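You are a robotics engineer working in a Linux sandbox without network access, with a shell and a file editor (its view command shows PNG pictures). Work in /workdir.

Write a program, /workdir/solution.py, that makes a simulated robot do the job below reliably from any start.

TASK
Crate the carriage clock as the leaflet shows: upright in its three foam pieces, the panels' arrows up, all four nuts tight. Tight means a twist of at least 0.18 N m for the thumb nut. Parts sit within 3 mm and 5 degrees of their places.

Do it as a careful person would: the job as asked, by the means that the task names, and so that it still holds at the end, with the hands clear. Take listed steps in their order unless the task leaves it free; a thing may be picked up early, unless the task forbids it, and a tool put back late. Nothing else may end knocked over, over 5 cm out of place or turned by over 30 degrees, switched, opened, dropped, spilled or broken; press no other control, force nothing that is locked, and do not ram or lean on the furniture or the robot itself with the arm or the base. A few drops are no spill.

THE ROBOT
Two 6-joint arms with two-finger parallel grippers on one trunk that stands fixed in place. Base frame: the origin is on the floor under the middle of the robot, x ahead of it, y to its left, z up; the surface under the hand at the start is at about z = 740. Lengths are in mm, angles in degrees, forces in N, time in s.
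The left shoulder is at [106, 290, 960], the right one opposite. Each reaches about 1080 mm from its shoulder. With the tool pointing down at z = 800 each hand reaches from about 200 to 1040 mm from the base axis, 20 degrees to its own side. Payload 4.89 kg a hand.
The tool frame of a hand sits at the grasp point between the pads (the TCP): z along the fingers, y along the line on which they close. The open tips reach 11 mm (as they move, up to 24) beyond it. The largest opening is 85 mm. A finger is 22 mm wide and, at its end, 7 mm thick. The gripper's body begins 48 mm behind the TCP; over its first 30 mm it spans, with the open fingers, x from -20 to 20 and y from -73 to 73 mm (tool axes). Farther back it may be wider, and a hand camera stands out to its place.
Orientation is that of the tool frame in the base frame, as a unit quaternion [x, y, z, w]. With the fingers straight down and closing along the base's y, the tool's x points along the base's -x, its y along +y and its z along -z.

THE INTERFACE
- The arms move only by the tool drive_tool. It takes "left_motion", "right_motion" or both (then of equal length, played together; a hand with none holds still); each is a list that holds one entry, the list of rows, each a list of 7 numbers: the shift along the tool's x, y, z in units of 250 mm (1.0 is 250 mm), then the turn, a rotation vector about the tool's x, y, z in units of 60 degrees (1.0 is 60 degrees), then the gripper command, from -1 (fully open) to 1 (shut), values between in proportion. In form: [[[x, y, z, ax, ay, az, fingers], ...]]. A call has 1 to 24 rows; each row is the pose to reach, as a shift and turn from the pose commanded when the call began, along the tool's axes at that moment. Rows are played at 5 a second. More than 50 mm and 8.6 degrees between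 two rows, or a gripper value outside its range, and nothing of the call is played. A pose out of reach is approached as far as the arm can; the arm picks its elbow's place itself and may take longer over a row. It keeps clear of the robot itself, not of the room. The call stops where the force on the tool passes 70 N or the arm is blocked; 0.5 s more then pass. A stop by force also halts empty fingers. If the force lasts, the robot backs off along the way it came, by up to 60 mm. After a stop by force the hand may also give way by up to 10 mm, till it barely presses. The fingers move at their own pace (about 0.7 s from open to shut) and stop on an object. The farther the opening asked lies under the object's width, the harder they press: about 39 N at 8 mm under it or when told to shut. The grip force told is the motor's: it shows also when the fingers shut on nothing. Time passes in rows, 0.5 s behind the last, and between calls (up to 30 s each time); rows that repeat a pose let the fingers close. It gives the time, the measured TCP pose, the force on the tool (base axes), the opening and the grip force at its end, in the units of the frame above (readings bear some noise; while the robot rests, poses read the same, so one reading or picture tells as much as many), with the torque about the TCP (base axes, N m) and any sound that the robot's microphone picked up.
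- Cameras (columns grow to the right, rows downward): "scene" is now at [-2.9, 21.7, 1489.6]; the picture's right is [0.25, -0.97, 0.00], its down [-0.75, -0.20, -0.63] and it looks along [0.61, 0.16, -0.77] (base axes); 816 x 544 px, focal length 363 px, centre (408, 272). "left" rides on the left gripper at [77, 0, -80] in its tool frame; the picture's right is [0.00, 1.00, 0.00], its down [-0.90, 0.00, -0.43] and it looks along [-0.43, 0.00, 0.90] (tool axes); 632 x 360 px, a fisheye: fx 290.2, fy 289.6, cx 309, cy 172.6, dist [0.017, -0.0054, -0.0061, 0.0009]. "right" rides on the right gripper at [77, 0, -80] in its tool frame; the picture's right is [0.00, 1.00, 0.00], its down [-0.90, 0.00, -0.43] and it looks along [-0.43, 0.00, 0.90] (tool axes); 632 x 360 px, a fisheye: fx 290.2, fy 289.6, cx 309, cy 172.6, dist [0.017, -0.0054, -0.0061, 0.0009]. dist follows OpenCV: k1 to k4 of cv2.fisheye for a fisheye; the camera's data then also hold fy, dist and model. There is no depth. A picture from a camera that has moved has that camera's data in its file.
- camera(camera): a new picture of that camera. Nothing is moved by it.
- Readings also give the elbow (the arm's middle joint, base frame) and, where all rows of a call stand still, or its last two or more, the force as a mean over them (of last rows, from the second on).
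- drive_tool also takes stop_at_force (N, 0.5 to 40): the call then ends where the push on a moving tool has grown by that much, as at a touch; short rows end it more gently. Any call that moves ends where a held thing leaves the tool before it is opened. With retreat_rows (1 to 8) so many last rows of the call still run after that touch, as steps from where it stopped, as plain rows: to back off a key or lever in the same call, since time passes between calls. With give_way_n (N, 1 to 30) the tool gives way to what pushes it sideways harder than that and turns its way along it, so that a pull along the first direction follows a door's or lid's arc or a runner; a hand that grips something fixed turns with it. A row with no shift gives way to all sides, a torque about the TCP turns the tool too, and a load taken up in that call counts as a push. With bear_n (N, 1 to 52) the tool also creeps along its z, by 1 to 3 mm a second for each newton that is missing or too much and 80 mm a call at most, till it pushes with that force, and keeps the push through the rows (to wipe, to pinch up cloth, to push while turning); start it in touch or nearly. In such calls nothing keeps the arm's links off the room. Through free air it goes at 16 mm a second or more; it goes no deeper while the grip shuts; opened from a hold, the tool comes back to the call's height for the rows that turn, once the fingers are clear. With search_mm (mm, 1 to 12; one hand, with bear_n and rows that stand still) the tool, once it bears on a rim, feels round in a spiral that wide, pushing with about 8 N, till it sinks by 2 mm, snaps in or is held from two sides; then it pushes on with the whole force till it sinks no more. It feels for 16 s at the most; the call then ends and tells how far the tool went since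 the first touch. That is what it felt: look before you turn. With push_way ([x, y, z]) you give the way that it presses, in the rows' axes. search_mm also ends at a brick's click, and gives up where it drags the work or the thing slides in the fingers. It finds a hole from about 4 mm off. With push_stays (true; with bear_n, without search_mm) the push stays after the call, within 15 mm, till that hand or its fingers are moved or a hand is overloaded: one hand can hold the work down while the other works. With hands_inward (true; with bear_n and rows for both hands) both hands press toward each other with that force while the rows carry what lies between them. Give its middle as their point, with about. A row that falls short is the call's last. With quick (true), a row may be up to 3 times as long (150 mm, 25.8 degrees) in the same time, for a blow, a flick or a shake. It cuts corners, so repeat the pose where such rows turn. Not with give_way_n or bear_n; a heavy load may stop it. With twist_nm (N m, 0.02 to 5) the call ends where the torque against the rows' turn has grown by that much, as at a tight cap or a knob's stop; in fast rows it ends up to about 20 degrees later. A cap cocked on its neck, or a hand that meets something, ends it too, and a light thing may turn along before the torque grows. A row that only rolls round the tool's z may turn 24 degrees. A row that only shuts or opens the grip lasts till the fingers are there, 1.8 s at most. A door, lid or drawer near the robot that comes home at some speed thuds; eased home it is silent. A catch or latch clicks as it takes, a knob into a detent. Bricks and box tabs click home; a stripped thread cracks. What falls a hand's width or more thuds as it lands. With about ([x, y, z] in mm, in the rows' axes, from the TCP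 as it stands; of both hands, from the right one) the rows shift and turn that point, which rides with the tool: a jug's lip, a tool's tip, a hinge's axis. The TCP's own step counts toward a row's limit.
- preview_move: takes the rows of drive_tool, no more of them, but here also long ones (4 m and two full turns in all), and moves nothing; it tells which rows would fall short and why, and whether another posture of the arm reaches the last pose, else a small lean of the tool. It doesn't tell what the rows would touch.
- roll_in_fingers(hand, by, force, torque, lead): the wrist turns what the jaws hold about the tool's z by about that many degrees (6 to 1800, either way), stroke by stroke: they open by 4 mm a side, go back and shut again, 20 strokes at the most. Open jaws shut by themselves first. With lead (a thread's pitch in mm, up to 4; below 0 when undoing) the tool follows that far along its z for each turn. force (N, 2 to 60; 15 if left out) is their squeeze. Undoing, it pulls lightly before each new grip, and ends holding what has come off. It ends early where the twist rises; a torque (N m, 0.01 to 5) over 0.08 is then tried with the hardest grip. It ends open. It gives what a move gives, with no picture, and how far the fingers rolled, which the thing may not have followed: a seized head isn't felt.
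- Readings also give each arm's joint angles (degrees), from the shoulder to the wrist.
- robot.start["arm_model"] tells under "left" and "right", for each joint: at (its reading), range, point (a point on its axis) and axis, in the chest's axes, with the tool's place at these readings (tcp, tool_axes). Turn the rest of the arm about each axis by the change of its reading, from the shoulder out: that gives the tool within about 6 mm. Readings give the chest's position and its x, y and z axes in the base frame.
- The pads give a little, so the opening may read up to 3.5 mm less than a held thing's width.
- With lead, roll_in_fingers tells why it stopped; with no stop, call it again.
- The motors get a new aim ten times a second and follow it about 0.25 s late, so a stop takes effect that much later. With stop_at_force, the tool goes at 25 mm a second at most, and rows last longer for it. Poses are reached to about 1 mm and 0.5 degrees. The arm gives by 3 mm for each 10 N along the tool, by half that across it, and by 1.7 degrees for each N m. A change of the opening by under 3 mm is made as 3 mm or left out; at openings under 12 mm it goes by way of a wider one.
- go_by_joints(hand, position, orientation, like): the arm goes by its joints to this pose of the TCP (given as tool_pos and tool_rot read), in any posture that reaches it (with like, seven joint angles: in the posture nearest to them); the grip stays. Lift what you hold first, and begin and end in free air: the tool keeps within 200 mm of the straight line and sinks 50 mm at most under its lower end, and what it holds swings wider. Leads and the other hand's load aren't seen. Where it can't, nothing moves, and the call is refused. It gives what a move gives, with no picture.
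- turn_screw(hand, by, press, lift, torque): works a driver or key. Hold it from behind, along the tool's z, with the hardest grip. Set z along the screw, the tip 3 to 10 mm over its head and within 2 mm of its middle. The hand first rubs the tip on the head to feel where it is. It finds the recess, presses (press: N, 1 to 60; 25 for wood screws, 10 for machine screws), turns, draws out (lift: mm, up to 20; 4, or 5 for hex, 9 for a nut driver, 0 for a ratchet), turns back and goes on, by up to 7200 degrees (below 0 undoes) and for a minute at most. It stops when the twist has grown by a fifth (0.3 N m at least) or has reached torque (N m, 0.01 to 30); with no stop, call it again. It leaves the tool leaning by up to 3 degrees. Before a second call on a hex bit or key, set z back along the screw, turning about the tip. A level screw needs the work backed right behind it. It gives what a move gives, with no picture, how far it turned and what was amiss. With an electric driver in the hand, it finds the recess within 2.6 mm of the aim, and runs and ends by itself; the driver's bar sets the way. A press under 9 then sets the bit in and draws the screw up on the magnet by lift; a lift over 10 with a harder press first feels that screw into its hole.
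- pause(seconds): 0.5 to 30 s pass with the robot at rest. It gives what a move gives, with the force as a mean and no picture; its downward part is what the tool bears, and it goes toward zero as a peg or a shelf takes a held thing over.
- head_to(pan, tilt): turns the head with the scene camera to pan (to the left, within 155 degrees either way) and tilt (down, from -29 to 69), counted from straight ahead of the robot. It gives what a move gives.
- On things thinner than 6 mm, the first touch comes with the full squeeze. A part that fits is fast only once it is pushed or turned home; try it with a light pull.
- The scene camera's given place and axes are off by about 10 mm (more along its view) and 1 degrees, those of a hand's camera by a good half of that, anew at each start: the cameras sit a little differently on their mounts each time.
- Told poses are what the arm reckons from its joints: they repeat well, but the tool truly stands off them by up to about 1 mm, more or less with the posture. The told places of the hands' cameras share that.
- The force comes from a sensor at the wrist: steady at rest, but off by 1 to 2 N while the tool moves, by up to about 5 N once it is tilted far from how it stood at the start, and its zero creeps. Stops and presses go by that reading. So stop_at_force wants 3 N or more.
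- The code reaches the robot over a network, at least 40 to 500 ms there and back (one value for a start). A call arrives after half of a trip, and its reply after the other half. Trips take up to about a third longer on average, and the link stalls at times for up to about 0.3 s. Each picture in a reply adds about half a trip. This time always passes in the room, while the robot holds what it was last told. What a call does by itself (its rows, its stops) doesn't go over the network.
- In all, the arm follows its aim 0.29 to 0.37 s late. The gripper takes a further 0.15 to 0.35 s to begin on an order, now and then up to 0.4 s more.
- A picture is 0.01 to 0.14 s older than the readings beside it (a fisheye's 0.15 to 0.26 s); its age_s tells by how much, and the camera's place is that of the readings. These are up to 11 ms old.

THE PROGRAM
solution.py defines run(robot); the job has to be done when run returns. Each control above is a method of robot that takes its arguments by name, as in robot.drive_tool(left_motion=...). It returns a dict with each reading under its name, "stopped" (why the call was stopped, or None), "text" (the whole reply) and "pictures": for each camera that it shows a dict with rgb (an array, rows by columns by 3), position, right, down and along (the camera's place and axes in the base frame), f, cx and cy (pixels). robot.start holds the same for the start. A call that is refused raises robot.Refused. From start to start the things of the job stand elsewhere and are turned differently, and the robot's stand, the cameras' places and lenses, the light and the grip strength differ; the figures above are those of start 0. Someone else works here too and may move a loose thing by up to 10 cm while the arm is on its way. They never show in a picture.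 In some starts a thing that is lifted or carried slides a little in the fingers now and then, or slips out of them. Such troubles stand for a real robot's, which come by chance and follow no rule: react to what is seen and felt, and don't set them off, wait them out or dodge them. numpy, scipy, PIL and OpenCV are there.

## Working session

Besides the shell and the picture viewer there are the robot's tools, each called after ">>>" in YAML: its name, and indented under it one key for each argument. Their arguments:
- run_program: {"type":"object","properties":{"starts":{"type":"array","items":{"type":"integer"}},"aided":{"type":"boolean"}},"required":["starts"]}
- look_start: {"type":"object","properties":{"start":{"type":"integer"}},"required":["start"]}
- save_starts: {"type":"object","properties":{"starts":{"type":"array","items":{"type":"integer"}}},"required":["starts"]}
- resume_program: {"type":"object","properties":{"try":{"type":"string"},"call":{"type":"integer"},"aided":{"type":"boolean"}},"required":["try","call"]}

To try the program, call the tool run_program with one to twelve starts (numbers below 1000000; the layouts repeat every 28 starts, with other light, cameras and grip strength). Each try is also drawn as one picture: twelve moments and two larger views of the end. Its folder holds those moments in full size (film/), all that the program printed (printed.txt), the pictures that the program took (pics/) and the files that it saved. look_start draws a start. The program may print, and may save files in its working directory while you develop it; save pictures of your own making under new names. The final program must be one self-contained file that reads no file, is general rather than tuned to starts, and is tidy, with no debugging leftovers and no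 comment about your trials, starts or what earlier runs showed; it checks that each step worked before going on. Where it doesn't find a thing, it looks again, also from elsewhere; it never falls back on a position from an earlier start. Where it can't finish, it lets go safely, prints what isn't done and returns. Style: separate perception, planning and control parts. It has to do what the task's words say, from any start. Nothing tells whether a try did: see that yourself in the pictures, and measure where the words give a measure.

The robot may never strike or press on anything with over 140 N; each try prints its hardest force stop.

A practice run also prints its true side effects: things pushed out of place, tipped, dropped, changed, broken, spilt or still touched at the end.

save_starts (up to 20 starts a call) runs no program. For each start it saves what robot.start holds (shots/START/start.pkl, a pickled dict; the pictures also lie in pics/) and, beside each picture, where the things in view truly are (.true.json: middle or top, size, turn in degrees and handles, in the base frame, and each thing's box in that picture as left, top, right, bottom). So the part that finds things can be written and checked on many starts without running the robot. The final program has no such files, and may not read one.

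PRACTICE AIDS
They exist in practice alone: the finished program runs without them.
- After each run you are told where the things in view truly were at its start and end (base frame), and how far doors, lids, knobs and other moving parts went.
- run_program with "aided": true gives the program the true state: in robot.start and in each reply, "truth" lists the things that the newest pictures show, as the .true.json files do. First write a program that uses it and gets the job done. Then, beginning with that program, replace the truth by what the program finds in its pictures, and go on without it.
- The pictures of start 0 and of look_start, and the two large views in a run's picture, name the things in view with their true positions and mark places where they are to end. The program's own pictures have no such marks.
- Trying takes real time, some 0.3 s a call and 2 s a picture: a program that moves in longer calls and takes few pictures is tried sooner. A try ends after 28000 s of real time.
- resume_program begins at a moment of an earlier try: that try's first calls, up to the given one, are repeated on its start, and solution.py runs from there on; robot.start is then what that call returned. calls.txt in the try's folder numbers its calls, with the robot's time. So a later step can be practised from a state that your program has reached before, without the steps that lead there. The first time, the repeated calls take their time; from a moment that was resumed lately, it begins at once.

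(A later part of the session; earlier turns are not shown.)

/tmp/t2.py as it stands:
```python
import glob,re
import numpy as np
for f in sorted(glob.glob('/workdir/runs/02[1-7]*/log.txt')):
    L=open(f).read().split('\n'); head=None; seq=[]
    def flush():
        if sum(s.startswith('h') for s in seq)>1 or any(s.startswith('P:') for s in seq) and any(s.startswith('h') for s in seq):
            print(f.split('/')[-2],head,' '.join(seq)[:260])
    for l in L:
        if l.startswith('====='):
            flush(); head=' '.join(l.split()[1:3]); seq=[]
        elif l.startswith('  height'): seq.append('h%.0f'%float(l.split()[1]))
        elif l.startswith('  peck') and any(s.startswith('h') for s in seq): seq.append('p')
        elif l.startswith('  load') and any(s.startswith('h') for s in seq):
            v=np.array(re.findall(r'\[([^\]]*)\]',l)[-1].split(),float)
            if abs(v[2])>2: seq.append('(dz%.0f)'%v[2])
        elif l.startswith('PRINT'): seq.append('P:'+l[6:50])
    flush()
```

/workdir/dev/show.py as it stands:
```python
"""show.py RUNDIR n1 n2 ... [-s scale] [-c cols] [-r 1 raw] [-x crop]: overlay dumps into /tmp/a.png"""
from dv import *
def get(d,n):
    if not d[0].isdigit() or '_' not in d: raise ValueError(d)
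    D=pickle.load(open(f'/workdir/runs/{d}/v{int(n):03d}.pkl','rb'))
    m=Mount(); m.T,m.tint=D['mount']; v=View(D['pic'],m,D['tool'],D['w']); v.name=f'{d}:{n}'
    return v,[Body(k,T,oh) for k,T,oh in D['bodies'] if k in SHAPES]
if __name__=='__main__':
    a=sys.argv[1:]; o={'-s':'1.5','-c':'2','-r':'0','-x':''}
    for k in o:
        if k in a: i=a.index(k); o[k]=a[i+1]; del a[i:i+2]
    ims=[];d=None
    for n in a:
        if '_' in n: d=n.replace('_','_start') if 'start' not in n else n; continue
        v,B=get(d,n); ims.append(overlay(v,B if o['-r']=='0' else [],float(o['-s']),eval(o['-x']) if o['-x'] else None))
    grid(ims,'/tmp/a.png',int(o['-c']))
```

>>> run_program:
  starts: [168,172,173,177,181,182]

```text
start 168: the program ran to its end; ended at 1917 s after 579 calls; force stops 0; side effects: none; picture: runs/028_start168/film.png
truly, at the start (base frame, mm): crate base middle [577.0, 220.0, 826.0], turned -92.0 degrees; foam cradle middle [486.0, 394.0, 757.0], turned -82.0 degrees; foam collar middle [750.0, 567.0, 767.0], turned 26.0 degrees; foam pad middle [468.0, 590.0, 750.0], turned -173.0 degrees; carriage clock middle [607.0, 412.0, 778.0], turned 23.0 degrees; corner post middle [495.0, -124.0, 769.0], turned 8.0 degrees; side panel middle [424.0, -211.0, 800.0], turned -98.0 degrees; corner post middle [405.0, -45.0, 795.0], turned 71.0 degrees; side panel middle [463.0, -217.0, 800.0], turned -98.0 degrees; corner post middle [411.0, 76.0, 795.0], turned -179.0 degrees; side panel middle [505.0, -238.0, 800.0], turned -98.0 degrees; corner post middle [404.0, 125.0, 795.0], turned 47.0 degrees; side panel middle [543.0, -229.0, 800.0], turned -98.0 degrees; crate top middle [763.0, -153.0, 750.0], turned 86.0 degrees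; clamp bar middle [589.0, -14.0, 746.0], turned -87.0 degrees; clamp bar middle [641.0, -5.0, 746.0], turned -90.0 degrees
truly, at the end (base frame, mm): crate base middle [574.0, 219.0, 826.0], turned -93.0 degrees; corner post middle [503.0, 154.0, 821.0], turned 88.0 degrees; corner post middle [638.0, 148.0, 821.0], turned 86.0 degrees; side panel middle [577.0, 288.0, 820.0], turned 177.0 degrees; corner post middle [510.0, 291.0, 821.0], turned -94.0 degrees; side panel middle [571.0, 151.0, 820.0], turned 177.0 degrees; corner post middle [647.0, 284.0, 821.0], turned 177.0 degrees; side panel middle [507.0, 222.0, 820.0], turned -93.0 degrees; crate top middle [573.0, 220.0, 886.0], turned -93.0 degrees; clamp bar middle [643.0, 217.0, 888.0], turned -93.0 degrees; clamp bar middle [507.0, 222.0, 888.0], turned 87.0 degrees; thumb nut middle [646.0, 284.0, 901.0], turned 133.0 degrees; thumb nut middle [503.0, 155.0, 901.0], turned 69.0 degrees; thumb nut middle [510.0, 291.0, 901.0], turned 116.0 degrees; label middle [534.0, -625.0, 815.0], turned -90.0 degrees; label feeder middle [571.0, -625.0, 777.0], turned -90.0 degrees
collar: the collar left the fingers
The clock is crated.

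start 172: the program ran to its end; ended at 2068 s after 630 calls; force stops 0; side effects: none; picture: runs/028_start172/film.png
truly, at the start (base frame, mm): crate base middle [572.0, 204.0, 826.0], turned -89.0 degrees; foam cradle middle [478.0, 389.0, 757.0], turned -93.0 degrees; foam collar middle [696.0, 547.0, 767.0], turned 18.0 degrees; foam pad middle [528.0, 582.0, 750.0], turned 175.0 degrees; carriage clock middle [633.0, 395.0, 778.0], turned 22.0 degrees; corner post middle [450.0, 75.0, 795.0], turned 174.0 degrees; side panel middle [444.0, -221.0, 800.0], turned -96.0 degrees; corner post middle [398.0, -162.0, 755.0], turned -7.0 degrees; side panel middle [484.0, -225.0, 800.0], turned -96.0 degrees; corner post middle [536.0, -138.0, 788.0], turned 159.0 degrees; side panel middle [523.0, -229.0, 800.0], turned -96.0 degrees; corner post middle [508.0, 76.0, 795.0], turned -27.0 degrees; side panel middle [567.0, -237.0, 800.0], turned -96.0 degrees; crate top middle [773.0, -120.0, 750.0], turned -89.0 degrees; clamp bar middle [588.0, -13.0, 746.0], turned -83.0 degrees; clamp bar middle [643.0, 15.0, 746.0], turned -92.0 degrees
truly, at the end (base frame, mm): crate base middle [569.0, 206.0, 826.0], turned -90.0 degrees; corner post middle [501.0, 138.0, 821.0], turned 90.0 degrees; side panel middle [501.0, 206.0, 820.0], turned 90.0 degrees; corner post middle [500.0, 274.0, 821.0], turned -91.0 degrees; corner post middle [638.0, 139.0, 821.0], turned 92.0 degrees; side panel middle [569.0, 137.0, 820.0], turned -180.0 degrees; crate top middle [569.0, 206.0, 886.0], turned -90.0 degrees; clamp bar middle [638.0, 207.0, 888.0], turned 90.0 degrees; clamp bar middle [502.0, 206.0, 888.0], turned 90.0 degrees; thumb nut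 middle [501.0, 138.0, 901.0], turned -39.0 degrees; thumb nut middle [637.0, 275.0, 901.0], turned -136.0 degrees; thumb nut middle [501.0, 274.0, 901.0], turned -69.0 degrees; thumb nut middle [637.0, 139.0, 901.0], turned -67.0 degrees; label middle [534.0, -625.0, 815.0], turned -90.0 degrees; label feeder middle [571.0, -625.0, 777.0], turned -90.0 degrees; yellow lead middle [519.0, 734.0, 742.0]
collar: the fingers did not close on the collar
The clock is crated.

start 173: the program ran to its end; ended at 1837 s after 535 calls; force stops 1, the hardest at 70 N; side effects: none; picture: runs/028_start173/film.png
truly, at the start (base frame, mm): crate base middle [575.0, 195.0, 826.0], turned -90.0 degrees; foam cradle middle [509.0, 374.0, 757.0], turned 107.0 degrees; foam collar middle [730.0, 551.0, 767.0], turned -88.0 degrees; foam pad middle [538.0, 553.0, 750.0], turned 7.0 degrees; carriage clock middle [634.0, 370.0, 778.0], turned 168.0 degrees; corner post middle [441.0, 13.0, 803.0], turned -96.0 degrees; side panel middle [433.0, -194.0, 800.0], turned -92.0 degrees; corner post middle [475.0, 72.0, 795.0], turned -39.0 degrees; side panel middle [473.0, -195.0, 800.0], turned -92.0 degrees; corner post middle [634.0, -189.0, 795.0], turned 123.0 degrees; side panel middle [513.0, -197.0, 800.0], turned -92.0 degrees; corner post middle [518.0, -19.0, 803.0], turned -88.0 degrees; side panel middle [553.0, -198.0, 800.0], turned -92.0 degrees; crate top middle [773.0, -147.0, 750.0], turned -102.0 degrees; clamp bar middle [591.0, -14.0, 746.0], turned -87.0 degrees; clamp bar middle [638.0, 10.0, 746.0], turned -90.0 degrees
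truly, at the end (base frame, mm): crate base middle [573.0, 196.0, 826.0], turned -90.0 degrees; corner post middle [640.0, 128.0, 821.0], turned 90.0 degrees; corner post middle [505.0, 128.0, 821.0], turned -2.0 degrees; side panel middle [573.0, 129.0, 820.0], turned 180.0 degrees; corner post middle [505.0, 264.0, 821.0], turned -89.0 degrees; side panel middle [505.0, 196.0, 820.0], turned -90.0 degrees; crate top middle [574.0, 196.0, 886.0], turned -90.0 degrees; clamp bar middle [642.0, 196.0, 888.0], turned 89.0 degrees; clamp bar middle [506.0, 196.0, 888.0], turned -90.0 degrees; thumb nut middle [506.0, 265.0, 901.0], turned -32.0 degrees; thumb nut middle [505.0, 129.0, 901.0], turned 57.0 degrees; thumb nut middle [641.0, 128.0, 901.0], turned -24.0 degrees; thumb nut middle [642.0, 264.0, 901.0], turned -44.0 degrees; label middle [534.0, -625.0, 815.0], turned -90.0 degrees; label feeder middle [571.0, -625.0, 777.0], turned -90.0 degrees; yellow lead middle [519.0, 734.0, 742.0]
panel: the panel is caught
The clock is crated.

start 177: the program ran to its end; ended at 1988 s after 534 calls; force stops 0; side effects: none; picture: runs/028_start177/film.png
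truly, at the start (base frame, mm): crate base middle [575.0, 95.0, 826.0], turned -90.0 degrees; foam cradle middle [499.0, 301.0, 757.0], turned -168.0 degrees; foam collar middle [772.0, 497.0, 767.0], turned 70.0 degrees; foam pad middle [495.0, 519.0, 750.0], turned 176.0 degrees; carriage clock middle [633.0, 288.0, 778.0], turned 122.0 degrees; corner post middle [639.0, -220.0, 795.0], turned -9.0 degrees; side panel middle [450.0, -319.0, 800.0], turned -85.0 degrees; corner post middle [404.0, -51.0, 795.0], turned 153.0 degrees; side panel middle [489.0, -316.0, 800.0], turned -85.0 degrees; corner post middle [503.0, -121.0, 803.0], turned -50.0 degrees; side panel middle [529.0, -313.0, 800.0], turned -85.0 degrees; corner post middle [500.0, -29.0, 795.0], turned 106.0 degrees; side panel middle [569.0, -310.0, 800.0], turned -85.0 degrees; crate top middle [761.0, -280.0, 750.0], turned -3.0 degrees; clamp bar middle [591.0, -93.0, 746.0], turned -88.0 degrees; clamp bar middle [638.0, -90.0, 746.0], turned -90.0 degrees
truly, at the end (base frame, mm): crate base middle [571.0, 98.0, 826.0], turned -90.0 degrees; corner post middle [638.0, 29.0, 821.0], turned 90.0 degrees; corner post middle [502.0, 30.0, 821.0], turned 0.0 degrees; corner post middle [502.0, 165.0, 821.0], turned -90.0 degrees; side panel middle [569.0, 30.0, 820.0], turned 0.0 degrees; side panel middle [502.0, 98.0, 820.0], turned -90.0 degrees; crate top middle [571.0, 98.0, 886.0], turned -90.0 degrees; clamp bar middle [504.0, 99.0, 888.0], turned 90.0 degrees; clamp bar middle [639.0, 98.0, 888.0], turned 89.0 degrees; thumb nut middle [502.0, 166.0, 901.0], turned -106.0 degrees; thumb nut middle [638.0, 166.0, 901.0], turned -140.0 degrees; thumb nut middle [639.0, 30.0, 901.0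], turned -92.0 degrees; thumb nut middle [503.0, 30.0, 901.0], turned 57.0 degrees; label middle [534.0, -725.0, 815.0], turned -90.0 degrees; label feeder middle [571.0, -725.0, 777.0], turned -90.0 degrees; white lead middle [519.0, 740.0, 742.0]
The clock is crated.

start 181: the program ran to its end; ended at 2006 s after 622 calls; force stops 0; side effects: none; picture: runs/028_start181/film.png
truly, at the start (base frame, mm): crate base middle [675.0, 145.0, 826.0], turned -90.0 degrees; foam cradle middle [568.0, 330.0, 757.0], turned 112.0 degrees; foam collar middle [863.0, 482.0, 767.0], turned 162.0 degrees; foam pad middle [594.0, 527.0, 750.0], turned -6.0 degrees; carriage clock middle [713.0, 337.0, 778.0], turned 122.0 degrees; corner post middle [557.0, -33.0, 803.0], turned -90.0 degrees; side panel middle [547.0, -226.0, 800.0], turned -92.0 degrees; corner post middle [720.0, -179.0, 795.0], turned -103.0 degrees; side panel middle [587.0, -228.0, 800.0], turned -92.0 degrees; corner post middle [625.0, -102.0, 803.0], turned 90.0 degrees; side panel middle [627.0, -229.0, 800.0], turned -92.0 degrees; corner post middle [625.0, -34.0, 803.0], turned 180.0 degrees; side panel middle [667.0, -231.0, 800.0], turned -92.0 degrees; crate top middle [870.0, -200.0, 750.0], turned -165.0 degrees; clamp bar middle [692.0, -49.0, 746.0], turned -86.0 degrees; clamp bar middle [738.0, -40.0, 746.0], turned -90.0 degrees
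truly, at the end (base frame, mm): crate base middle [672.0, 146.0, 826.0], turned -88.0 degrees; corner post middle [602.0, 210.0, 821.0], turned -88.0 degrees; side panel middle [605.0, 143.0, 820.0], turned 93.0 degrees; corner post middle [607.0, 76.0, 821.0], turned 0.0 degrees; corner post middle [743.0, 81.0, 821.0], turned 91.0 degrees; side panel middle [675.0, 79.0, 820.0], turned -177.0 degrees; crate top middle [673.0, 146.0, 886.0], turned -87.0 degrees; clamp bar middle [605.0, 144.0, 888.0], turned -88.0 degrees; clamp bar middle [741.0, 149.0, 888.0], turned 92.0 degrees; thumb nut middle [737.0, 217.0, 901.0], turned 166.0 degrees; thumb nut middle [607.0, 75.0, 901.0], turned 159.0 degrees; thumb nut middle [743.0, 81.0, 901.0], turned -28.0 degrees; thumb nut middle [602.0, 211.0, 901.0], turned 136.0 degrees; label middle [634.0, -675.0, 815.0], turned -90.0 degrees; yellow lead middle [618.0, 685.0, 742.0]; label feeder middle [671.0, -675.0, 777.0], turned -90.0 degrees
post: the post did not go in
The clock is crated.

start 182: the program ran to its end; ended at 2041 s after 626 calls; force stops 0; side effects: none; picture: runs/028_start182/film.png
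truly, at the start (base frame, mm): crate base middle [725.0, 95.0, 826.0], turned -90.0 degrees; foam cradle middle [640.0, 300.0, 757.0], turned -90.0 degrees; foam collar middle [792.0, 466.0, 767.0], turned -6.0 degrees; foam pad middle [630.0, 481.0, 750.0], turned -85.0 degrees; carriage clock middle [913.0, 432.0, 778.0], turned -1.0 degrees; corner post middle [555.0, -59.0, 795.0], turned -176.0 degrees; side panel middle [592.0, -311.0, 800.0], turned -98.0 degrees; corner post middle [785.0, -284.0, 795.0], turned -86.0 degrees; side panel middle [628.0, -322.0, 800.0], turned -98.0 degrees; corner post middle [667.0, -226.0, 769.0], turned 82.0 degrees; side panel middle [671.0, -323.0, 800.0], turned -98.0 degrees; corner post middle [610.0, 18.0, 763.0], turned -12.0 degrees; side panel middle [711.0, -327.0, 800.0], turned -98.0 degrees; crate top middle [915.0, -239.0, 750.0], turned -172.0 degrees; clamp bar middle [733.0, -95.0, 746.0], turned -85.0 degrees; clamp bar middle [788.0, -90.0, 746.0], turned -90.0 degrees
truly, at the end (base frame, mm): crate base middle [721.0, 92.0, 826.0], turned -92.0 degrees; corner post middle [787.0, 22.0, 821.0], turned 89.0 degrees; corner post middle [651.0, 26.0, 821.0], turned 88.0 degrees; side panel middle [719.0, 23.0, 820.0], turned 178.0 degrees; corner post middle [655.0, 162.0, 821.0], turned -91.0 degrees; side panel middle [653.0, 93.0, 820.0], turned -92.0 degrees; crate top middle [722.0, 93.0, 886.0], turned -92.0 degrees; clamp bar middle [789.0, 91.0, 888.0], turned -93.0 degrees; clamp bar middle [654.0, 95.0, 888.0], turned -92.0 degrees; thumb nut middle [787.0, 22.0, 901.0], turned -15.0 degrees; thumb nut middle [655.0, 162.0, 901.0], turned 147.0 degrees; thumb nut middle [791.0, 158.0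, 901.0], turned -43.0 degrees; thumb nut middle [651.0, 26.0, 901.0], turned 148.0 degrees; label middle [684.0, -725.0, 815.0], turned -90.0 degrees; white lead middle [669.0, 740.0, 742.0]; yellow lead middle [669.0, 634.0, 742.0]
cradle: the cradle is not where it was
post: the post lies otherwise than planned
The clock is crated.
```

```bash
cd /workdir; grep -n -B14 -A14 "70 N\|OVERLOAD\|overload" runs/028_start173/log.txt | sed 's/ c\[[^]]*\]//' | cut -c1-200 | head -80; grep -n -B22 -A8 "PRINT panel" runs/028_start173/log.txt | sed 's/ c\[[^]]*\]//' | cut -c1-200
```

```text
321-   #198 drive r  12 t 426.4 [448.1 -323.5 1019.2] F[-0.4 -0.4 0.6] w 48.0 0.2   e[-0.1 0.1 -0.1] a0.4 M [0.04, -0.03, 0.0]
322-   #199 drive r  11 t 429.4 [401.3 -700.0 1081.7] F[-0.7 -0.5 0.1] w 48.0 0.1   e[1.3 0.0 1.7] a0.6 M [0.07, -0.1, 0.01]
323-   #200 drive l  16 t 433.4 [537.0 196.4 970.6] F[0.8 0.1 -0.1] w 48.0 0.1   e[2.5 0.6 0.3] a0.5 M [-0.04, 0.12, 0.0]
324-  view 71 l
325-  crate [np.float64(0.75)] 1024 [ 1.21  0.83 -0.48  0.07 -0.01 -0.26]
326-   #202 drive l  15 t 437.4 [432.8 -193.9 955.2] F[0.8 0.3 -0.3] w 22.0 0.0   e[-0.8 0.6 -0.4] a0.6 M [-0.07, 0.12, 0.01]
327-  view 72 l
328-  track panel [0.84] [-0.47  1.03 -0.24  0.22  0.08 -0.19]
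329-   #204 drive l saf=4.0 2 t 440.4 [433.0 -194.1 902.4] F[0.9 0.1 0.1] w 22.0 0.0   e[-0.6 0.2 0.0] a0.3 M [-0.04, 0.11, 0.01]
330-  view 73 l
331-  track panel [0.81] [ 0.39  0.45  0.08  0.23 -0.3  -0.04]
332-   #206 drive l saf=4.0 7 t 443.3 [433.2 -193.9 860.7] F[0.6 0.0 0.4] w 22.0 0.0   e[-0.2 0.2 0.2] a0.4 M [-0.03, 0.09, 0.0]
333-  short [-0.22  0.22 -0.24 -0.39 -0.2   0.03]
334-   #207 drive l  2 t 444.9 [433.2 -193.9 860.6] F[0.5 -0.1 0.1] w 6.0 28.4   e[0.0 0.0 -0.1] a0.0 M [-0.01, 0.06, 0.0]
335:   #208 drive l saf=4.0 4 t 446.5 [433.6 -194.0 878.2] F[0.8 -0.4 2.3] w 5.6 0.0 r1 (left hand): the force on the tool passed its limit at 70 N (the readings are from after the stop)   M [0.08, 0.
336-   #209 drive l saf=8 5 t 447.7 [433.9 -194.1 878.0] F[0.8 -0.3 0.9] w 0.0 20.0 r3 (left hand): TOUCH   M [0.03, 0.13, 0.0]
337-   #210 drive l  2 t 449.3 [433.9 -194.1 878.1] F[0.6 -0.4 0.0] w 22.0 0.0   e[0.0 0.0 0.1] a0.0 M [0.05, 0.1, 0.0]
338-   #211 drive l  8 t 451.6 [433.5 -193.7 947.9] F[0.5 -0.1 -0.3] w 22.0 0.0   e[-0.9 0.3 -0.2] a0.0 M [0.02, 0.07, -0.01]
339-SETBACK fetch the panel is caught
340-PRINT panel: the panel is caught
341-   #212 drive l  15 t 455.4 [483.9 -194.7 1009.9] F[0.5 -0.2 -0.4] w 22.0 0.1   e[0.5 -0.3 -0.1] a0.1 M [0.02, 0.07, 0.0]
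342-  view 74 l
343-   #214 drive l  14 t 459.1 [424.4 -145.0 1000.9] F[0.7 -0.2 0.1] w 22.0 0.1   e[-0.3 0.2 0.9] a0.2 M [0.01, 0.1, -0.01]
344-  view 75 l
345-   #216 drive l  9 t 461.8 [364.2 -136.9 1019.0] F[0.9 -0.3 0.3] w 22.0 0.0   e[-0.2 -0.3 -1.0] a0.5 M [0.03, 0.12, 0.0]
346-  view 76 l
347-   #218 drive l  9 t 464.5 [393.8 -194.0 969.6] F[0.7 0.1 0.3] w 22.0 0.0   e[0.4 0.4 -0.4] a0.3 M [-0.03, 0.1, 0.0]
348-  view 77 l
349-   #220 drive l  9 t 467.2 [364.1 -251.9 1020.2] F[0.6 0.0 0.0] w 22.0 0.1   e[-0.3 0.4 0.2] a0.2 M [-0.01, 0.1, -0.01]
318-===== 7 panel call 196 t 420.3 real 1022
319-== plan panel left slot [ 432 -194  800] tilt 0 lean 0 heading 88 open 22 22 cost 9.26
320-   #197 drive r  1 t 423.3 [506.2 128.3 946.5] F[-0.7 -0.9 -0.2] w 48.0 0.1   e[0.1 0.2 0.1] a0.0 M [0.12, -0.1, 0.0]
321-   #198 drive r  12 t 426.4 [448.1 -323.5 1019.2] F[-0.4 -0.4 0.6] w 48.0 0.2   e[-0.1 0.1 -0.1] a0.4 M [0.04, -0.03, 0.0]
322-   #199 drive r  11 t 429.4 [401.3 -700.0 1081.7] F[-0.7 -0.5 0.1] w 48.0 0.1   e[1.3 0.0 1.7] a0.6 M [0.07, -0.1, 0.01]
323-   #200 drive l  16 t 433.4 [537.0 196.4 970.6] F[0.8 0.1 -0.1] w 48.0 0.1   e[2.5 0.6 0.3] a0.5 M [-0.04, 0.12, 0.0]
324-  view 71 l
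325-  crate [np.float64(0.75)] 1024 [ 1.21  0.83 -0.48  0.07 -0.01 -0.26]
326-   #202 drive l  15 t 437.4 [432.8 -193.9 955.2] F[0.8 0.3 -0.3] w 22.0 0.0   e[-0.8 0.6 -0.4] a0.6 M [-0.07, 0.12, 0.01]
327-  view 72 l
328-  track panel [0.84] [-0.47  1.03 -0.24  0.22  0.08 -0.19]
329-   #204 drive l saf=4.0 2 t 440.4 [433.0 -194.1 902.4] F[0.9 0.1 0.1] w 22.0 0.0   e[-0.6 0.2 0.0] a0.3 M [-0.04, 0.11, 0.01]
330-  view 73 l
331-  track panel [0.81] [ 0.39  0.45  0.08  0.23 -0.3  -0.04]
332-   #206 drive l saf=4.0 7 t 443.3 [433.2 -193.9 860.7] F[0.6 0.0 0.4] w 22.0 0.0   e[-0.2 0.2 0.2] a0.4 M [-0.03, 0.09, 0.0]
333-  short [-0.22  0.22 -0.24 -0.39 -0.2   0.03]
334-   #207 drive l  2 t 444.9 [433.2 -193.9 860.6] F[0.5 -0.1 0.1] w 6.0 28.4   e[0.0 0.0 -0.1] a0.0 M [-0.01, 0.06, 0.0]
335-   #208 drive l saf=4.0 4 t 446.5 [433.6 -194.0 878.2] F[0.8 -0.4 2.3] w 5.6 0.0 r1 (left hand): the force on the tool passed its limit at 70 N (the readings are from after the stop)   M [0.08, 0.
336-   #209 drive l saf=8 5 t 447.7 [433.9 -194.1 878.0] F[0.8 -0.3 0.9] w 0.0 20.0 r3 (left hand): TOUCH   M [0.03, 0.13, 0.0]
337-   #210 drive l  2 t 449.3 [433.9 -194.1 878.1] F[0.6 -0.4 0.0] w 22.0 0.0   e[0.0 0.0 0.1] a0.0 M [0.05, 0.1, 0.0]
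338-   #211 drive l  8 t 451.6 [433.5 -193.7 947.9] F[0.5 -0.1 -0.3] w 22.0 0.0   e[-0.9 0.3 -0.2] a0.0 M [0.02, 0.07, -0.01]
339-SETBACK fetch the panel is caught
340:PRINT panel: the panel is caught
341-   #212 drive l  15 t 455.4 [483.9 -194.7 1009.9] F[0.5 -0.2 -0.4] w 22.0 0.1   e[0.5 -0.3 -0.1] a0.1 M [0.02, 0.07, 0.0]
342-  view 74 l
343-   #214 drive l  14 t 459.1 [424.4 -145.0 1000.9] F[0.7 -0.2 0.1] w 22.0 0.1   e[-0.3 0.2 0.9] a0.2 M [0.01, 0.1, -0.01]
344-  view 75 l
345-   #216 drive l  9 t 461.8 [364.2 -136.9 1019.0] F[0.9 -0.3 0.3] w 22.0 0.0   e[-0.2 -0.3 -1.0] a0.5 M [0.03, 0.12, 0.0]
346-  view 76 l
347-   #218 drive l  9 t 464.5 [393.8 -194.0 969.6] F[0.7 0.1 0.3] w 22.0 0.0   e[0.4 0.4 -0.4] a0.3 M [-0.03, 0.1, 0.0]
348-  view 77 l
```

View /workdir/runs/028_start173/film.png

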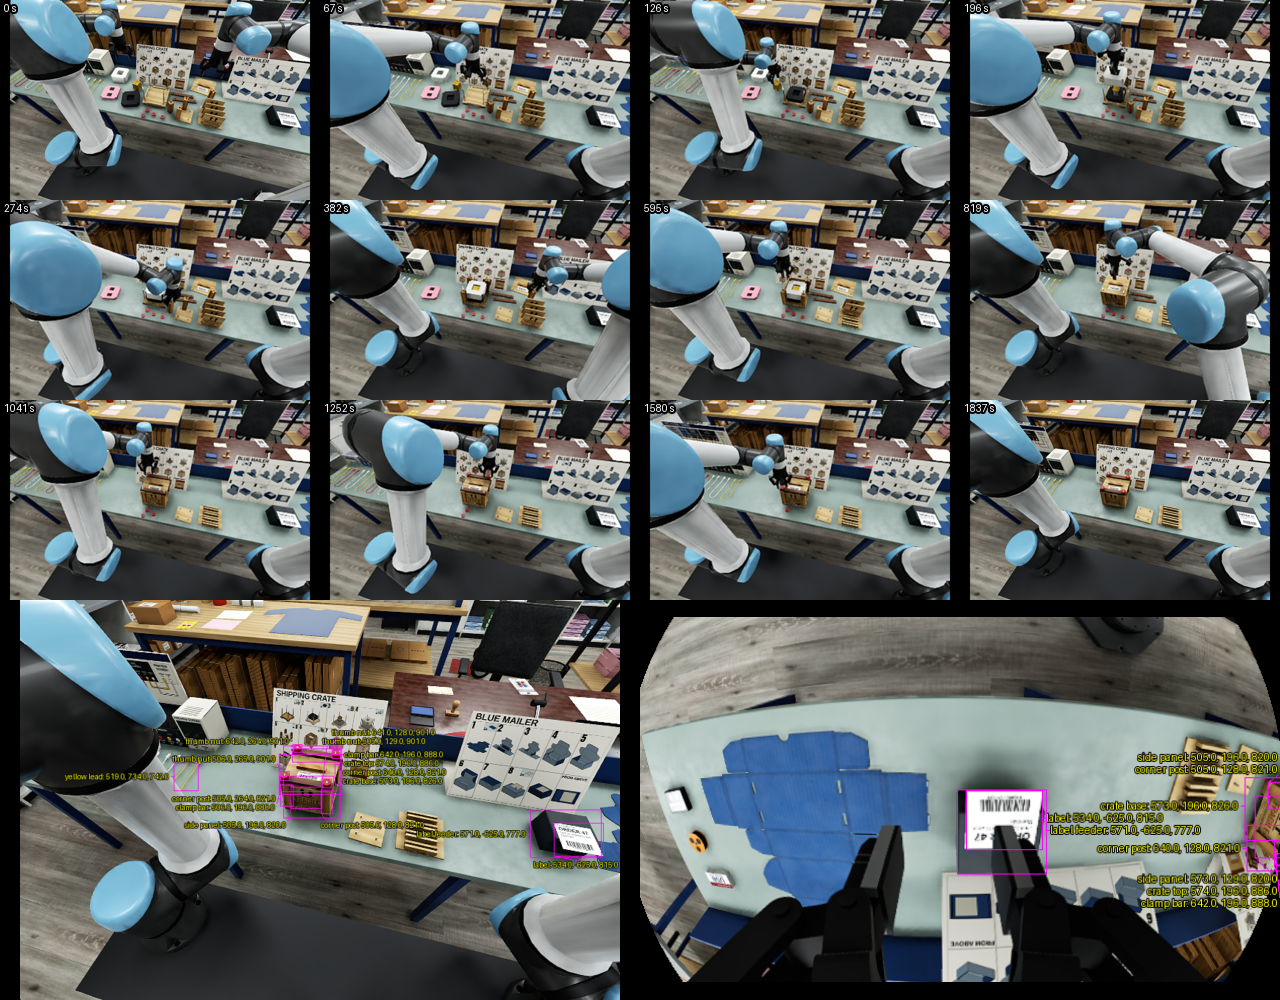

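```bash
cd /workdir; grep -n -B24 -A3 "PRINT collar" runs/028_start168/log.txt | sed 's/ c\[[^]]*\]//' | cut -c1-200; grep -n -B50 -A50 "PRINT post" runs/028_start181/log.txt | sed 's/ c\[[^]]*\]//' | cut -c1-180
```

```text
114-   #81 drive l saf=5 1 t 160.6 [531.7 221.3 929.4] F[0.1 0.0 0.5] w 68.5 0.1   e[0.1 -0.6 -0.0] a0.2 M [0.01, 0.0, 0.02]
115-  view 38 l
116-  crate [np.float64(0.68)] 1829 [ 0.09 -0.03 -0.73 -0.15 -0.04 -0.  ]
117-  track clock [0.61] [-2.68 -0.35 -0.66 -0.57  2.48  0.21]
118-  seated clock 0.57 False [-0.02  0.18 -0.   -0.    0.   -0.24]
119-  track cradle [0.71] [-0.07  0.18 -0.67 -0.   -0.3  -0.06]
120-  seated cradle 0.7 False [ 0.72  0.09 -0.01 -0.   -0.    0.03]
121-===== 2 collar call 82 t 160.6 real 383
122-== plan collar left slot [749 566 766] tilt 0 lean 0 heading 26 open 20 20 cost 5.16
123-   #83 drive l  15 t 164.8 [575.9 566.4 945.5] F[-0.1 -0.2 -0.2] w 19.9 0.1   e[-0.2 0.4 -0.0] a0.2 M [0.04, -0.02, 0.01]
124-   #84 drive l  8 t 167.2 [749.2 566.2 897.2] F[-0.3 -0.1 0.2] w 19.9 0.0   e[0.1 0.2 -0.9] a0.4 M [0.02, -0.06, 0.01]
125-  view 39 l
126-  track collar [0.8] [-0.05 -0.24  0.18 -0.11 -0.01  0.1 ]
127-   #86 drive l saf=4.0 2 t 170.2 [749.3 566.4 845.9] F[0.0 0.3 0.6] w 19.9 0.1   e[0.2 0.3 0.6] a0.2 M [-0.04, -0.02, 0.02]
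128-  view 40 l
129-  track collar [0.79] [-0.1   0.3   0.2   0.01  0.01 -0.02]
130-   #88 drive l saf=4.0 8 t 173.2 [749.2 565.6 803.1] F[-0.2 0.8 0.1] w 19.9 0.0   e[-0.2 -0.7 -0.4] a0.2 M [-0.12, -0.03, 0.01]
131-  short [ 0.45 -0.57  0.42  0.09  0.15 -0.05]
132-   #89 drive l  2 t 179.1 [749.1 565.6 803.0] F[0.1 0.4 0.1] w 42.4 0.1   e[-0.1 0.0 -0.1] a0.0 M [-0.06, 0.01, 0.02]
133-   #90 drive l saf=5.5 5 t 184.9 [749.0 565.8 928.2] F[-0.3 -0.1 -0.5] w 41.2 0.1   e[-0.1 0.2 0.1] a0.1 M [0.03, -0.06, -0.01]
134-  view 41 l
135-  load collar [0.1  0.1  0.14 0.05 0.1  0.09 0.07 0.07 0.05] [ 3.27  0.55  6.41 -0.01  0.27  0.77]
136-   #92 drive l  2 t 186.7 [749.0 565.8 928.3] F[-0.3 0.0 -0.7] w 19.9 0.1   e[0.0 0.0 0.1] a0.0 M [0.01, -0.04, -0.01]
137-SETBACK fetch the collar left the fingers
138:PRINT collar: the collar left the fingers
139-   #93 drive l  14 t 190.3 [575.8 565.7 1010.3] F[-0.2 0.4 -0.5] w 19.9 0.1   e[-0.3 -0.1 0.3] a0.5 M [-0.05, -0.05, -0.01]
140-  view 42 l
141-   #95 drive l  14 t 193.9 [576.7 615.0 999.9] F[-0.3 -0.2 -0.1] w 19.9 0.0   e[0.6 -0.0 -0.1] a0.4 M [0.04, -0.07, 0.0]
240-  load post [0.87 0.85 0.84 0.8 ] [ 0.   -0.01 -0.   -0.    0.   -0.  ]
241-  crate [np.float64(0.79)] 585 [ 0.16 -0.54  0.04 -0.03 -0.03  0.26]
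242-  off 1.37 [ -0.26  -1.1  -11.63]
243-   #152 drive l saf=5 2 t 321.1 [742.9 77.2 1038.0] F[0.2 0.2 0.3] w 30.0 44.1   e[-0.1 -0.6 0.1] a0.2 M [-0.03, 0.02, -0.02]
244-  view 60 l
245-  load post [0.87 0.86 0.84 0.8 ] [-0.    0.01 -0.   -0.    0.    0.  ]
246-  crate [np.float64(0.81)] 591 [-0.41 -0.07 -0.03 -0.02  0.01 -0.21]
247-  off 0.92 [-0.22  0.65 -0.24]
248-   #154 drive l saf=7 6 t 323.5 [743.4 77.1 1031.6] F[0.1 0.0 0.0] w 30.0 43.6   e[0.7 -0.7 -0.1] a0.2 M [0.0, 0.03, -0.01]
249-   #155 drive l saf=7 8 t 325.9 [742.9 77.5 1020.9] F[-0.2 0.7 0.2] w 30.0 44.2   e[0.2 -0.3 0.5] a0.2 M [0.05, -0.04, -0.01]
250-   #156 drive l saf=7 9 t 330.0 [743.0 77.7 966.9] F[-0.1 -0.3 1.7] w 30.0 43.6 r9 (left hand): TOUCH   M [-0.02, 0.03, -0.01]
251-  height 86.14
252-  view 61 l
253-  load post [0.83 0.81 0.58 0.76] [-0.04 -0.02 -0.    0.    0.   -0.  ]
254-   #158 drive l saf=7 6 t 332.4 [742.7 77.6 961.8] F[0.7 0.3 5.7] w 30.0 44.2   e[0.0 -0.2 1.2] a0.2 M [0.0, 0.19, 0.02]
255-   #159 drive l saf=7 9 t 333.6 [742.6 77.7 961.1] F[0.5 0.3 2.7] w 30.0 43.7 r1 (left hand): TOUCH   M [-0.04, 0.04, -0.03]
256-  height 80.34
257-  view 62 l
258-  load post [0.69 0.81 0.57 0.75] [-0.09  0.01 -1.12  0.15  0.19  0.  ]
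259-   #161 drive l saf=7 6 t 335.6 [742.5 77.5 960.2] F[0.7 0.3 3.0] w 30.0 43.9 r5 (left hand): TOUCH   M [-0.05, 0.06, -0.02]
260-  height 80.56
261-  view 63 l
262-  load post [0.79 0.79 0.56 0.74] [-0.32 -0.01 -0.    0.    0.   -0.  ]
263-   #163 drive l saf=7 9 t 338.1 [744.1 77.2 961.3] F[0.0 0.3 2.1] w 30.0 43.8 r7 (left hand): TOUCH   M [0.1, 0.0, -0.02]
264-   #164 drive l saf=7 6 t 339.6 [744.1 77.2 961.5] F[0.3 0.6 0.9] w 30.0 43.8 r4 (left hand): TOUCH   M [0.05, -0.03, -0.02]
265-  peck 7.8
266-   #165 drive l saf=7 9 t 341.8 [743.9 77.9 960.1] F[-0.3 0.5 1.4] w 30.0 44.1 r8 (left hand): TOUCH   M [0.01, -0.02, -0.01]
267-  peck 6.4
268-   #166 drive l saf=7 8 t 343.7 [742.2 76.8 961.5] F[0.0 0.4 2.4] w 30.0 43.2 r6 (left hand): TOUCH   M [0.09, 0.04, 0.0]
269-   #167 drive l saf=7 6 t 345.2 [742.3 76.5 960.5] F[0.0 0.7 1.8] w 30.0 44.2 r4 (left hand): TOUCH   M [0.07, -0.06, -0.01]
270-  peck 6.8
271-   #168 drive l saf=7 9 t 347.8 [743.7 78.5 955.5] F[-0.3 -0.2 2.8] w 30.0 43.7   e[0.6 -0.8 1.8] a0.2 M [0.0, 0.05, -0.01]
272-  peck 1.8
273-   #169 drive l saf=7 6 t 349.5 [743.2 78.2 955.2] F[0.8 -0.6 2.7] w 30.0 44.0 r5 (left hand): TOUCH   M [0.01, -0.09, -0.03]
274-  height 75.56
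275-  view 64 l
276-  load post [0.54 0.82 0.56 0.76] [-0.11  0.14 -2.6   0.4   0.39  0.12]
277-   #171 drive l saf=7 6 t 351.7 [743.5 79.3 953.5] F[0.1 -0.5 2.8] w 30.0 43.7 r6 (left hand): TOUCH   M [0.12, 0.08, -0.02]
278-  height 76.46
279-  view 65 l
280-  load post [0.64 0.85 0.57 0.79] [-0.42  0.04 -1.14  0.09  0.51  0.01]
281-   #173 drive l saf=7 9 t 354.9 [744.0 78.4 951.3] F[0.1 -1.2 3.5] w 30.0 43.1 r9 (left hand): TOUCH   M [-0.01, -0.06, -0.01]
282-   #174 drive l saf=7 3 t 356.5 [743.7 77.8 949.6] F[0.4 -0.2 1.5] w 30.0 44.5 r3 (left hand): TOUCH   M [0.0, 0.06, -0.02]
283-  peck 2.6
284-   #175 drive l saf=7 6 t 358.5 [744.3 78.3 947.9] F[1.3 -0.8 3.2] w 30.0 43.1 r6 (left hand): TOUCH   M [-0.06, 0.05, -0.03]
285-  height 72.02
286-  view 66 l
287-  load post [0.53 0.86 0.54 0.81] [-0.33  0.04 -3.9   0.08 -0.65  0.02]
288-   #177 drive l saf=10 5 t 363.3 [743.6 79.4 1039.0] F[0.2 0.1 0.3] w 30.0 44.2   e[-0.7 1.1 -1.0] a0.0 M [-0.01, 0.04, -0.02]
289-SETBACK insert the post did not go in
290:PRINT post: the post did not go in
291-   #178 drive l  19 t 367.9 [624.6 -102.1 913.8] F[0.0 0.2 0.2] w 30.0 43.7   e[1.0 -0.3 -0.6] a0.2 M [-0.02, 0.01, -0.01]
292-   #179 drive l saf=4.0 13 t 372.8 [623.7 -101.7 854.1] F[-0.5 0.3 1.1] w 30.0 44.1 r13 (left hand): TOUCH   M [-0.02, -0.04, 0.0]
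293-   #180 drive l  2 t 374.2 [623.7 -101.7 854.1] F[-0.3 0.2 0.7] w 38.0 0.1   e[0.0 0.0 0.0] a0.0 M [-0.03, -0.04, 0.0]
294-   #181 drive l  11 t 377.2 [623.2 -101.5 914.0] F[-0.2 0.3 0.3] w 38.0 0.1   e[-0.5 0.2 -0.1] a0.0 M [-0.05, -0.02, -0.01]
295-   #182 drive l  13 t 380.6 [674.5 145.7 1009.7] F[0.4 -0.3 0.1] w 38.0 0.0   e[0.4 0.4 -0.3] a0.3 M [0.05, 0.05, -0.01]
296-  view 67 l
297-   #184 drive l  14 t 384.4 [665.8 194.0 1000.1] F[0.1 -0.1 0.5] w 38.0 0.1   e[0.4 -0.6 0.1] a0.2 M [0.01, 0.02, -0.02]
298-  view 68 l
299-   #186 drive l  9 t 387.3 [604.8 203.4 1020.0] F[-0.1 0.2 0.3] w 38.0 0.1   e[-0.3 0.2 0.0] a0.2 M [-0.04, -0.02, 0.0]
300-  view 69 l
301-   #188 drive l  9 t 390.1 [634.3 145.0 969.6] F[0.1 0.2 0.7] w 38.0 0.1   e[0.2 -0.3 -0.4] a0.3 M [-0.04, 0.01, -0.01]
302-  view 70 l
303-   #190 drive l  9 t 393.0 [604.4 87.9 1020.3] F[0.6 0.1 0.1] w 38.0 0.1   e[-0.7 0.4 0.3] a0.2 M [-0.01, 0.1, -0.01]
304-  view 71 l
305-   #192 drive l  9 t 395.8 [665.5 95.4 999.8] F[-0.4 0.0 0.5] w 38.0 0.0   e[0.1 -0.7 -0.2] a0.5 M [-0.02, -0.05, -0.02]
306-  view 72 l
307-  crate [np.float64(0.73)] 6044 [ 0.65  1.51 -0.02  0.04 -0.04  0.03]
308-FOUND lacking {} low []
309-  overhang 4.88 [ 3.58  4.15 -0.   -0.01  0.    0.65]
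310-   #194 drive l  15 t 404.7 [670.8 147.3 978.3] F[0.5 -0.2 0.1] w 20.0 0.0   e[0.1 0.5 0.5] a0.3 M [0.05, 0.05, -0.03]
311-   #195 drive l  15 t 408.5 [675.7 195.3 956.9] F[0.3 -0.1 -0.1] w 20.0 0.0   e[0.1 0.3 -0.2] a0.5 M [0.03, 0.02, -0.02]
312-   #196 drive l saf=5 1 t 409.4 [677.8 194.6 953.8] F[-0.1 -0.1 -0.4] w 20.0 0.1   e[-0.6 -0.4 -0.4] a0.2 M [0.0, -0.03, 0.01]
313-  view 73 l
314-  crate [np.float64(0.73)] 949 [-0.7  -0.33 -0.12 -0.04 -0.13 -0.25]
315-   #198 drive l saf=4.0 2 t 412.7 [678.4 168.3 907.7] F[0.0 0.1 0.4] w 20.0 0.1   e[-0.5 -0.4 -0.4] a0.3 M [0.02, -0.01, 0.01]
316-  view 74 l
317-  crate [np.float64(0.7)] 1798 [ 0.01  0.21  0.2   0.02 -0.08  0.1 ]
318-  straighten [ 4.27  4.08 -0.01 -0.   -0.01  0.68]
319-   #200 drive l saf=4.0 8 t 416.0 [679.4 147.8 872.4] F[0.3 -0.3 0.1] w 19.6 0.0   e[0.0 0.2 0.3] a0.2 M [0.09, 0.03, 0.01]
320-  short [ 0.06  0.02 -0.34  0.03  0.1   0.15]
321-   #201 drive l  2 t 417.5 [679.4 147.8 872.2] F[0.1 -0.2 0.1] w 40.8 0.0   e[0.0 0.0 -0.2] a0.0 M [0.08, 0.01, 0.01]
322-   #202 drive l  18 t 421.9 [675.6 151.8 871.9] F[0.5 0.0 0.0] w 40.8 0.0   e[0.3 -0.2 -0.5] a0.1 M [0.01, 0.03, -0.01]
323-   #203 drive l  2 t 423.7 [675.6 151.8 872.1] F[0.5 0.3 0.3] w 19.6 0.1   e[0.3 -0.2 -0.3] a0.1 M [0.01, 0.05, -0.01]
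324-   #204 drive l  7 t 425.9 [675.9 151.7 941.4] F[0.0 -0.5 -0.5] w 19.6 0.1   e[0.3 -0.1 -0.7] a0.0 M [0.07, -0.01, -0.01]
325-  view 75 l
326-  crate [np.float64(0.74)] 588 [-0.13  0.35 -0.21 -0.04 -0.06 -0.2 ]
327-  overhang 1.47 [ 0.98  0.24  0.   -0.   -0.    0.44]
328-   #206 drive l  6 t 428.9 [675.8 198.6 954.4] F[0.3 -0.5 -0.3] w 19.6 0.1   e[0.3 0.1 0.4] a0.4 M [0.07, 0.03, -0.03]
329-  view 76 l
330-  crate [np.float64(0.75)] 971 [-0.08 -0.5  -0.37 -0.07 -0.11  0.11]
331-   #208 drive l saf=4.0 2 t 432.1 [675.1 171.5 907.9] F[0.4 0.1 -0.1] w 19.6 0.1   e[-0.6 -0.2 -0.0] a0.3 M [0.01, 0.04, -0.02]
332-  view 77 l
333-  crate [np.float64(0.74)] 1847 [-0.06  0.04 -0.12 -0.03 -0.06  0.11]
334-  straighten [ 1.43  0.6  -0.01 -0.   -0.02  0.24]
335-   #210 drive l saf=4.0 8 t 435.4 [676.6 150.6 871.6] F[0.1 0.0 0.2] w 19.6 0.0   e[0.7 -0.0 -0.2] a0.2 M [0.03, 0.01, 0.0]
336-  short [ 0.08  0.67  0.2  -0.1   0.16 -0.06]
337-   #211 drive l  2 t 437.2 [676.6 150.5 871.8] F[0.1 0.2 0.5] w 41.6 0.1   e[0.0 -0.1 0.2] a0.0 M [0.01, -0.01, 0.01]
338-   #212 drive l  16 t 441.2 [675.7 151.9 871.8] F[0.0 0.0 0.2] w 41.6 0.1   e[0.4 -0.1 0.2] a0.1 M [0.02, 0.02, 0.03]
339-   #213 drive l  2 t 443.4 [675.7 151.9 871.9] F[-0.1 0.3 -0.1] w 19.6 0.1   e[0.4 -0.1 0.3] a0.1 M [-0.01, -0.03, 0.02]
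340-   #214 drive l  7 t 445.6 [675.5 152.2 941.9] F[0.4 -0.2 -0.7] w 19.6 0.1   e[-0.2 0.3 0.0] a0.0 M [0.02, 0.04, -0.02]
```

```bash
cd /workdir; sed -i 's/02\[1-7\]/028/' /tmp/t2.py; python3 /tmp/t2.py; for s in 168 172 173 177 181 182; do echo == $s; grep "overhang\|twists\|straighten\|seated cradle\|seated clock" runs/028_start$s/log.txt; grep "roll" runs/028_start$s/log.txt | grep -c "torque asked"; grep "=====" runs/028_start$s/log.txt | tail -1; done
```

```text
028_start168 18 nut h4 P:The clock is crated.
028_start172 18 nut h5 P:The clock is crated.
028_start173 18 nut h5 P:The clock is crated.
028_start177 18 nut h5 P:The clock is crated.
028_start181 3 post h83 h82 p h-0
028_start181 4 post h86 h80 h81 p p p p h76 (dz-3) h76 p h72 (dz-4) P:post: the post did not go in
028_start181 9 panel h107 h-2
028_start181 18 nut h5 P:The clock is crated.
028_start182 18 nut h4 P:The clock is crated.
== 168
  seated cradle 0.76 False [ 0.27  0.01 -0.01  0.   -0.   -0.01]
  seated cradle 0.77 False [ 0.27  0.01 -0.01  0.   -0.   -0.01]
  seated clock 0.57 False [-0.02  0.18 -0.   -0.    0.   -0.24]
  seated cradle 0.7 False [ 0.72  0.09 -0.01 -0.   -0.    0.03]
  overhang 0.69 [ 0.06  0.44 -0.   -0.   -0.    0.23]
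  twists [-0.35 -1.34 -1.07 -0.46]
4
===== 18 nut call 555 t 1708.1 real 5127
== 172
  seated cradle 0.67 False [-0.13  0.04  0.   -0.   -0.   -0.06]
  seated cradle 0.69 False [-0.13  0.04  0.   -0.   -0.   -0.06]
  seated clock 0.58 False [ 0.63  0.26 -0.   -0.    0.   -0.01]
  seated cradle 0.74 False [-0.19  0.33 -0.   -0.    0.   -0.04]
  overhang 0.58 [ 0.41 -0.49  0.   -0.    0.    0.08]
  twists [-1.22  2.04 -0.83 -0.17]
4
===== 18 nut call 606 t 1855.0 real 6009
== 173
  seated cradle 0.77 False [ 0.07 -0.2  -0.   -0.   -0.    0.04]
  seated cradle 0.77 False [ 0.07 -0.2  -0.   -0.   -0.    0.04]
  seated clock 0.6 False [ 0.51 -0.01 -0.   -0.    0.    0.72]
  seated cradle 0.76 False [-0.09 -0.02 -0.   -0.    0.    0.06]
  overhang 0.36 [-0.06 -0.28 -0.   -0.    0.    0.07]
  twists [-0.06  0.67  1.37 -1.61]
4
===== 18 nut call 511 t 1629.0 real 5426
== 177
  seated cradle 0.77 False [-0.3  -0.05 -0.   -0.    0.   -0.07]
  seated cradle 0.78 False [-0.3  -0.05 -0.   -0.    0.   -0.07]
  seated clock 0.54 False [ 0.34 -0.05 -0.    0.    0.    0.58]
  seated cradle 0.78 False [-0.19 -0.33 -0.   -0.   -0.   -0.  ]
  overhang 0.55 [ 0.16  0.36  0.   -0.   -0.   -0.17]
  twists [ 1.36 -1.3  -0.17  0.31]
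4
===== 18 nut call 510 t 1771.5 real 5607
== 181
  seated cradle 0.71 False [ 0.03  0.29 -0.   -0.    0.    0.01]
  seated cradle 0.73 False [ 0.03  0.29 -0.   -0.    0.    0.01]
  seated clock 0.41 False [ 0.36  0.41  0.    0.    0.   -0.7 ]
  seated cradle 0.75 False [ 0.23 -0.11 -0.   -0.01 -0.    0.18]
  overhang 1.4 [ 1.09 -0.09  0.   -0.   -0.   -0.28]
  straighten [ 1.29 -0.06 -0.   -0.    0.   -0.3 ]
  overhang 0.86 [-0.14  0.77 -0.   -0.   -0.   -0.09]
  overhang 4.88 [ 3.58  4.15 -0.   -0.01  0.    0.65]
  straighten [ 4.27  4.08 -0.01 -0.   -0.01  0.68]
  overhang 1.47 [ 0.98  0.24  0.   -0.   -0.    0.44]
  straighten [ 1.43  0.6  -0.01 -0.   -0.02  0.24]
  overhang 0.61 [-0.47  0.07  0.    0.   -0.   -0.12]
  twists [ 4.37 -2.14 -0.37 -2.22]
  straighten [-0.92 -0.04  0.    0.   -0.    3.79]
  twists [ 0.6  -2.27 -0.41 -2.06]
4
===== 18 nut call 598 t 1788.8 real 5404
== 182
  seated cradle 0.73 False [ 0.24 -0.18 -0.   -0.   -0.    0.16]
  seated cradle 0.74 False [ 0.24 -0.18 -0.   -0.   -0.    0.16]
  seated clock 0.61 False [ 0.64 -0.86 -0.   -0.    0.   -0.22]
  seated cradle 0.7 False [ 0.22 -0.27 -0.   -0.   -0.    0.23]
  overhang 1.07 [-0.83 -0.24  0.   -0.   -0.   -0.22]
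  twists [-0.3   0.75  0.84  0.46]
4
===== 18 nut call 602 t 1837.2 real 5535
```

```bash
cd /workdir; grep -n "=====\|  view" runs/028_start181/log.txt | awk '/=====/{printf "\n%s %s %s: ",$2,$3,$5} /view/{printf "%s ",$3}'; echo; dev/py dev/show.py 028_181 59 67 70 78 -r 1 2>&1 | tail -3
```

```text
1 2 3 4 5 6 7 8 9 10 11 12 13 14 15 16 17 18 19 20 21 22 23 24 
0 cradle 37: 25 26 27 28 29 30 31 
1 clock 58: 32 33 34 35 36 37 38 
2 collar 83: 39 40 41 42 43 44 45 46 47 
3 post 114: 48 49 50 51 52 53 54 55 
4 post 141: 56 57 58 59 60 61 62 63 64 65 66 67 68 69 70 71 72 73 74 75 76 77 78 
4 post 215: 79 80 81 82 83 84 
5 post 236: 85 86 87 88 89 90 
6 post 257: 91 92 93 94 95 96 97 
7 panel 283: 98 99 100 101 102 103 104 
8 panel 317: 105 106 107 108 109 110 
9 panel 344: 111 112 113 114 115 116 117 118 
10 panel 375: 119 120 121 122 123 124 
11 pad 401: 125 126 127 128 129 130 131 132 133 134 135 136 137 138 139 140 141 142 143 144 145 
12 top 458: 146 147 148 149 150 151 152 
13 bar 482: 153 154 155 156 157 158 159 
14 bar 509: 160 161 162 163 164 165 
15 nut 528: 166 167 168 169 170 171 
16 nut 552: 172 173 174 175 176 177 
17 nut 575: 178 179 180 181 182 183 
18 nut 598: 184 185 186 187 188 189 
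```

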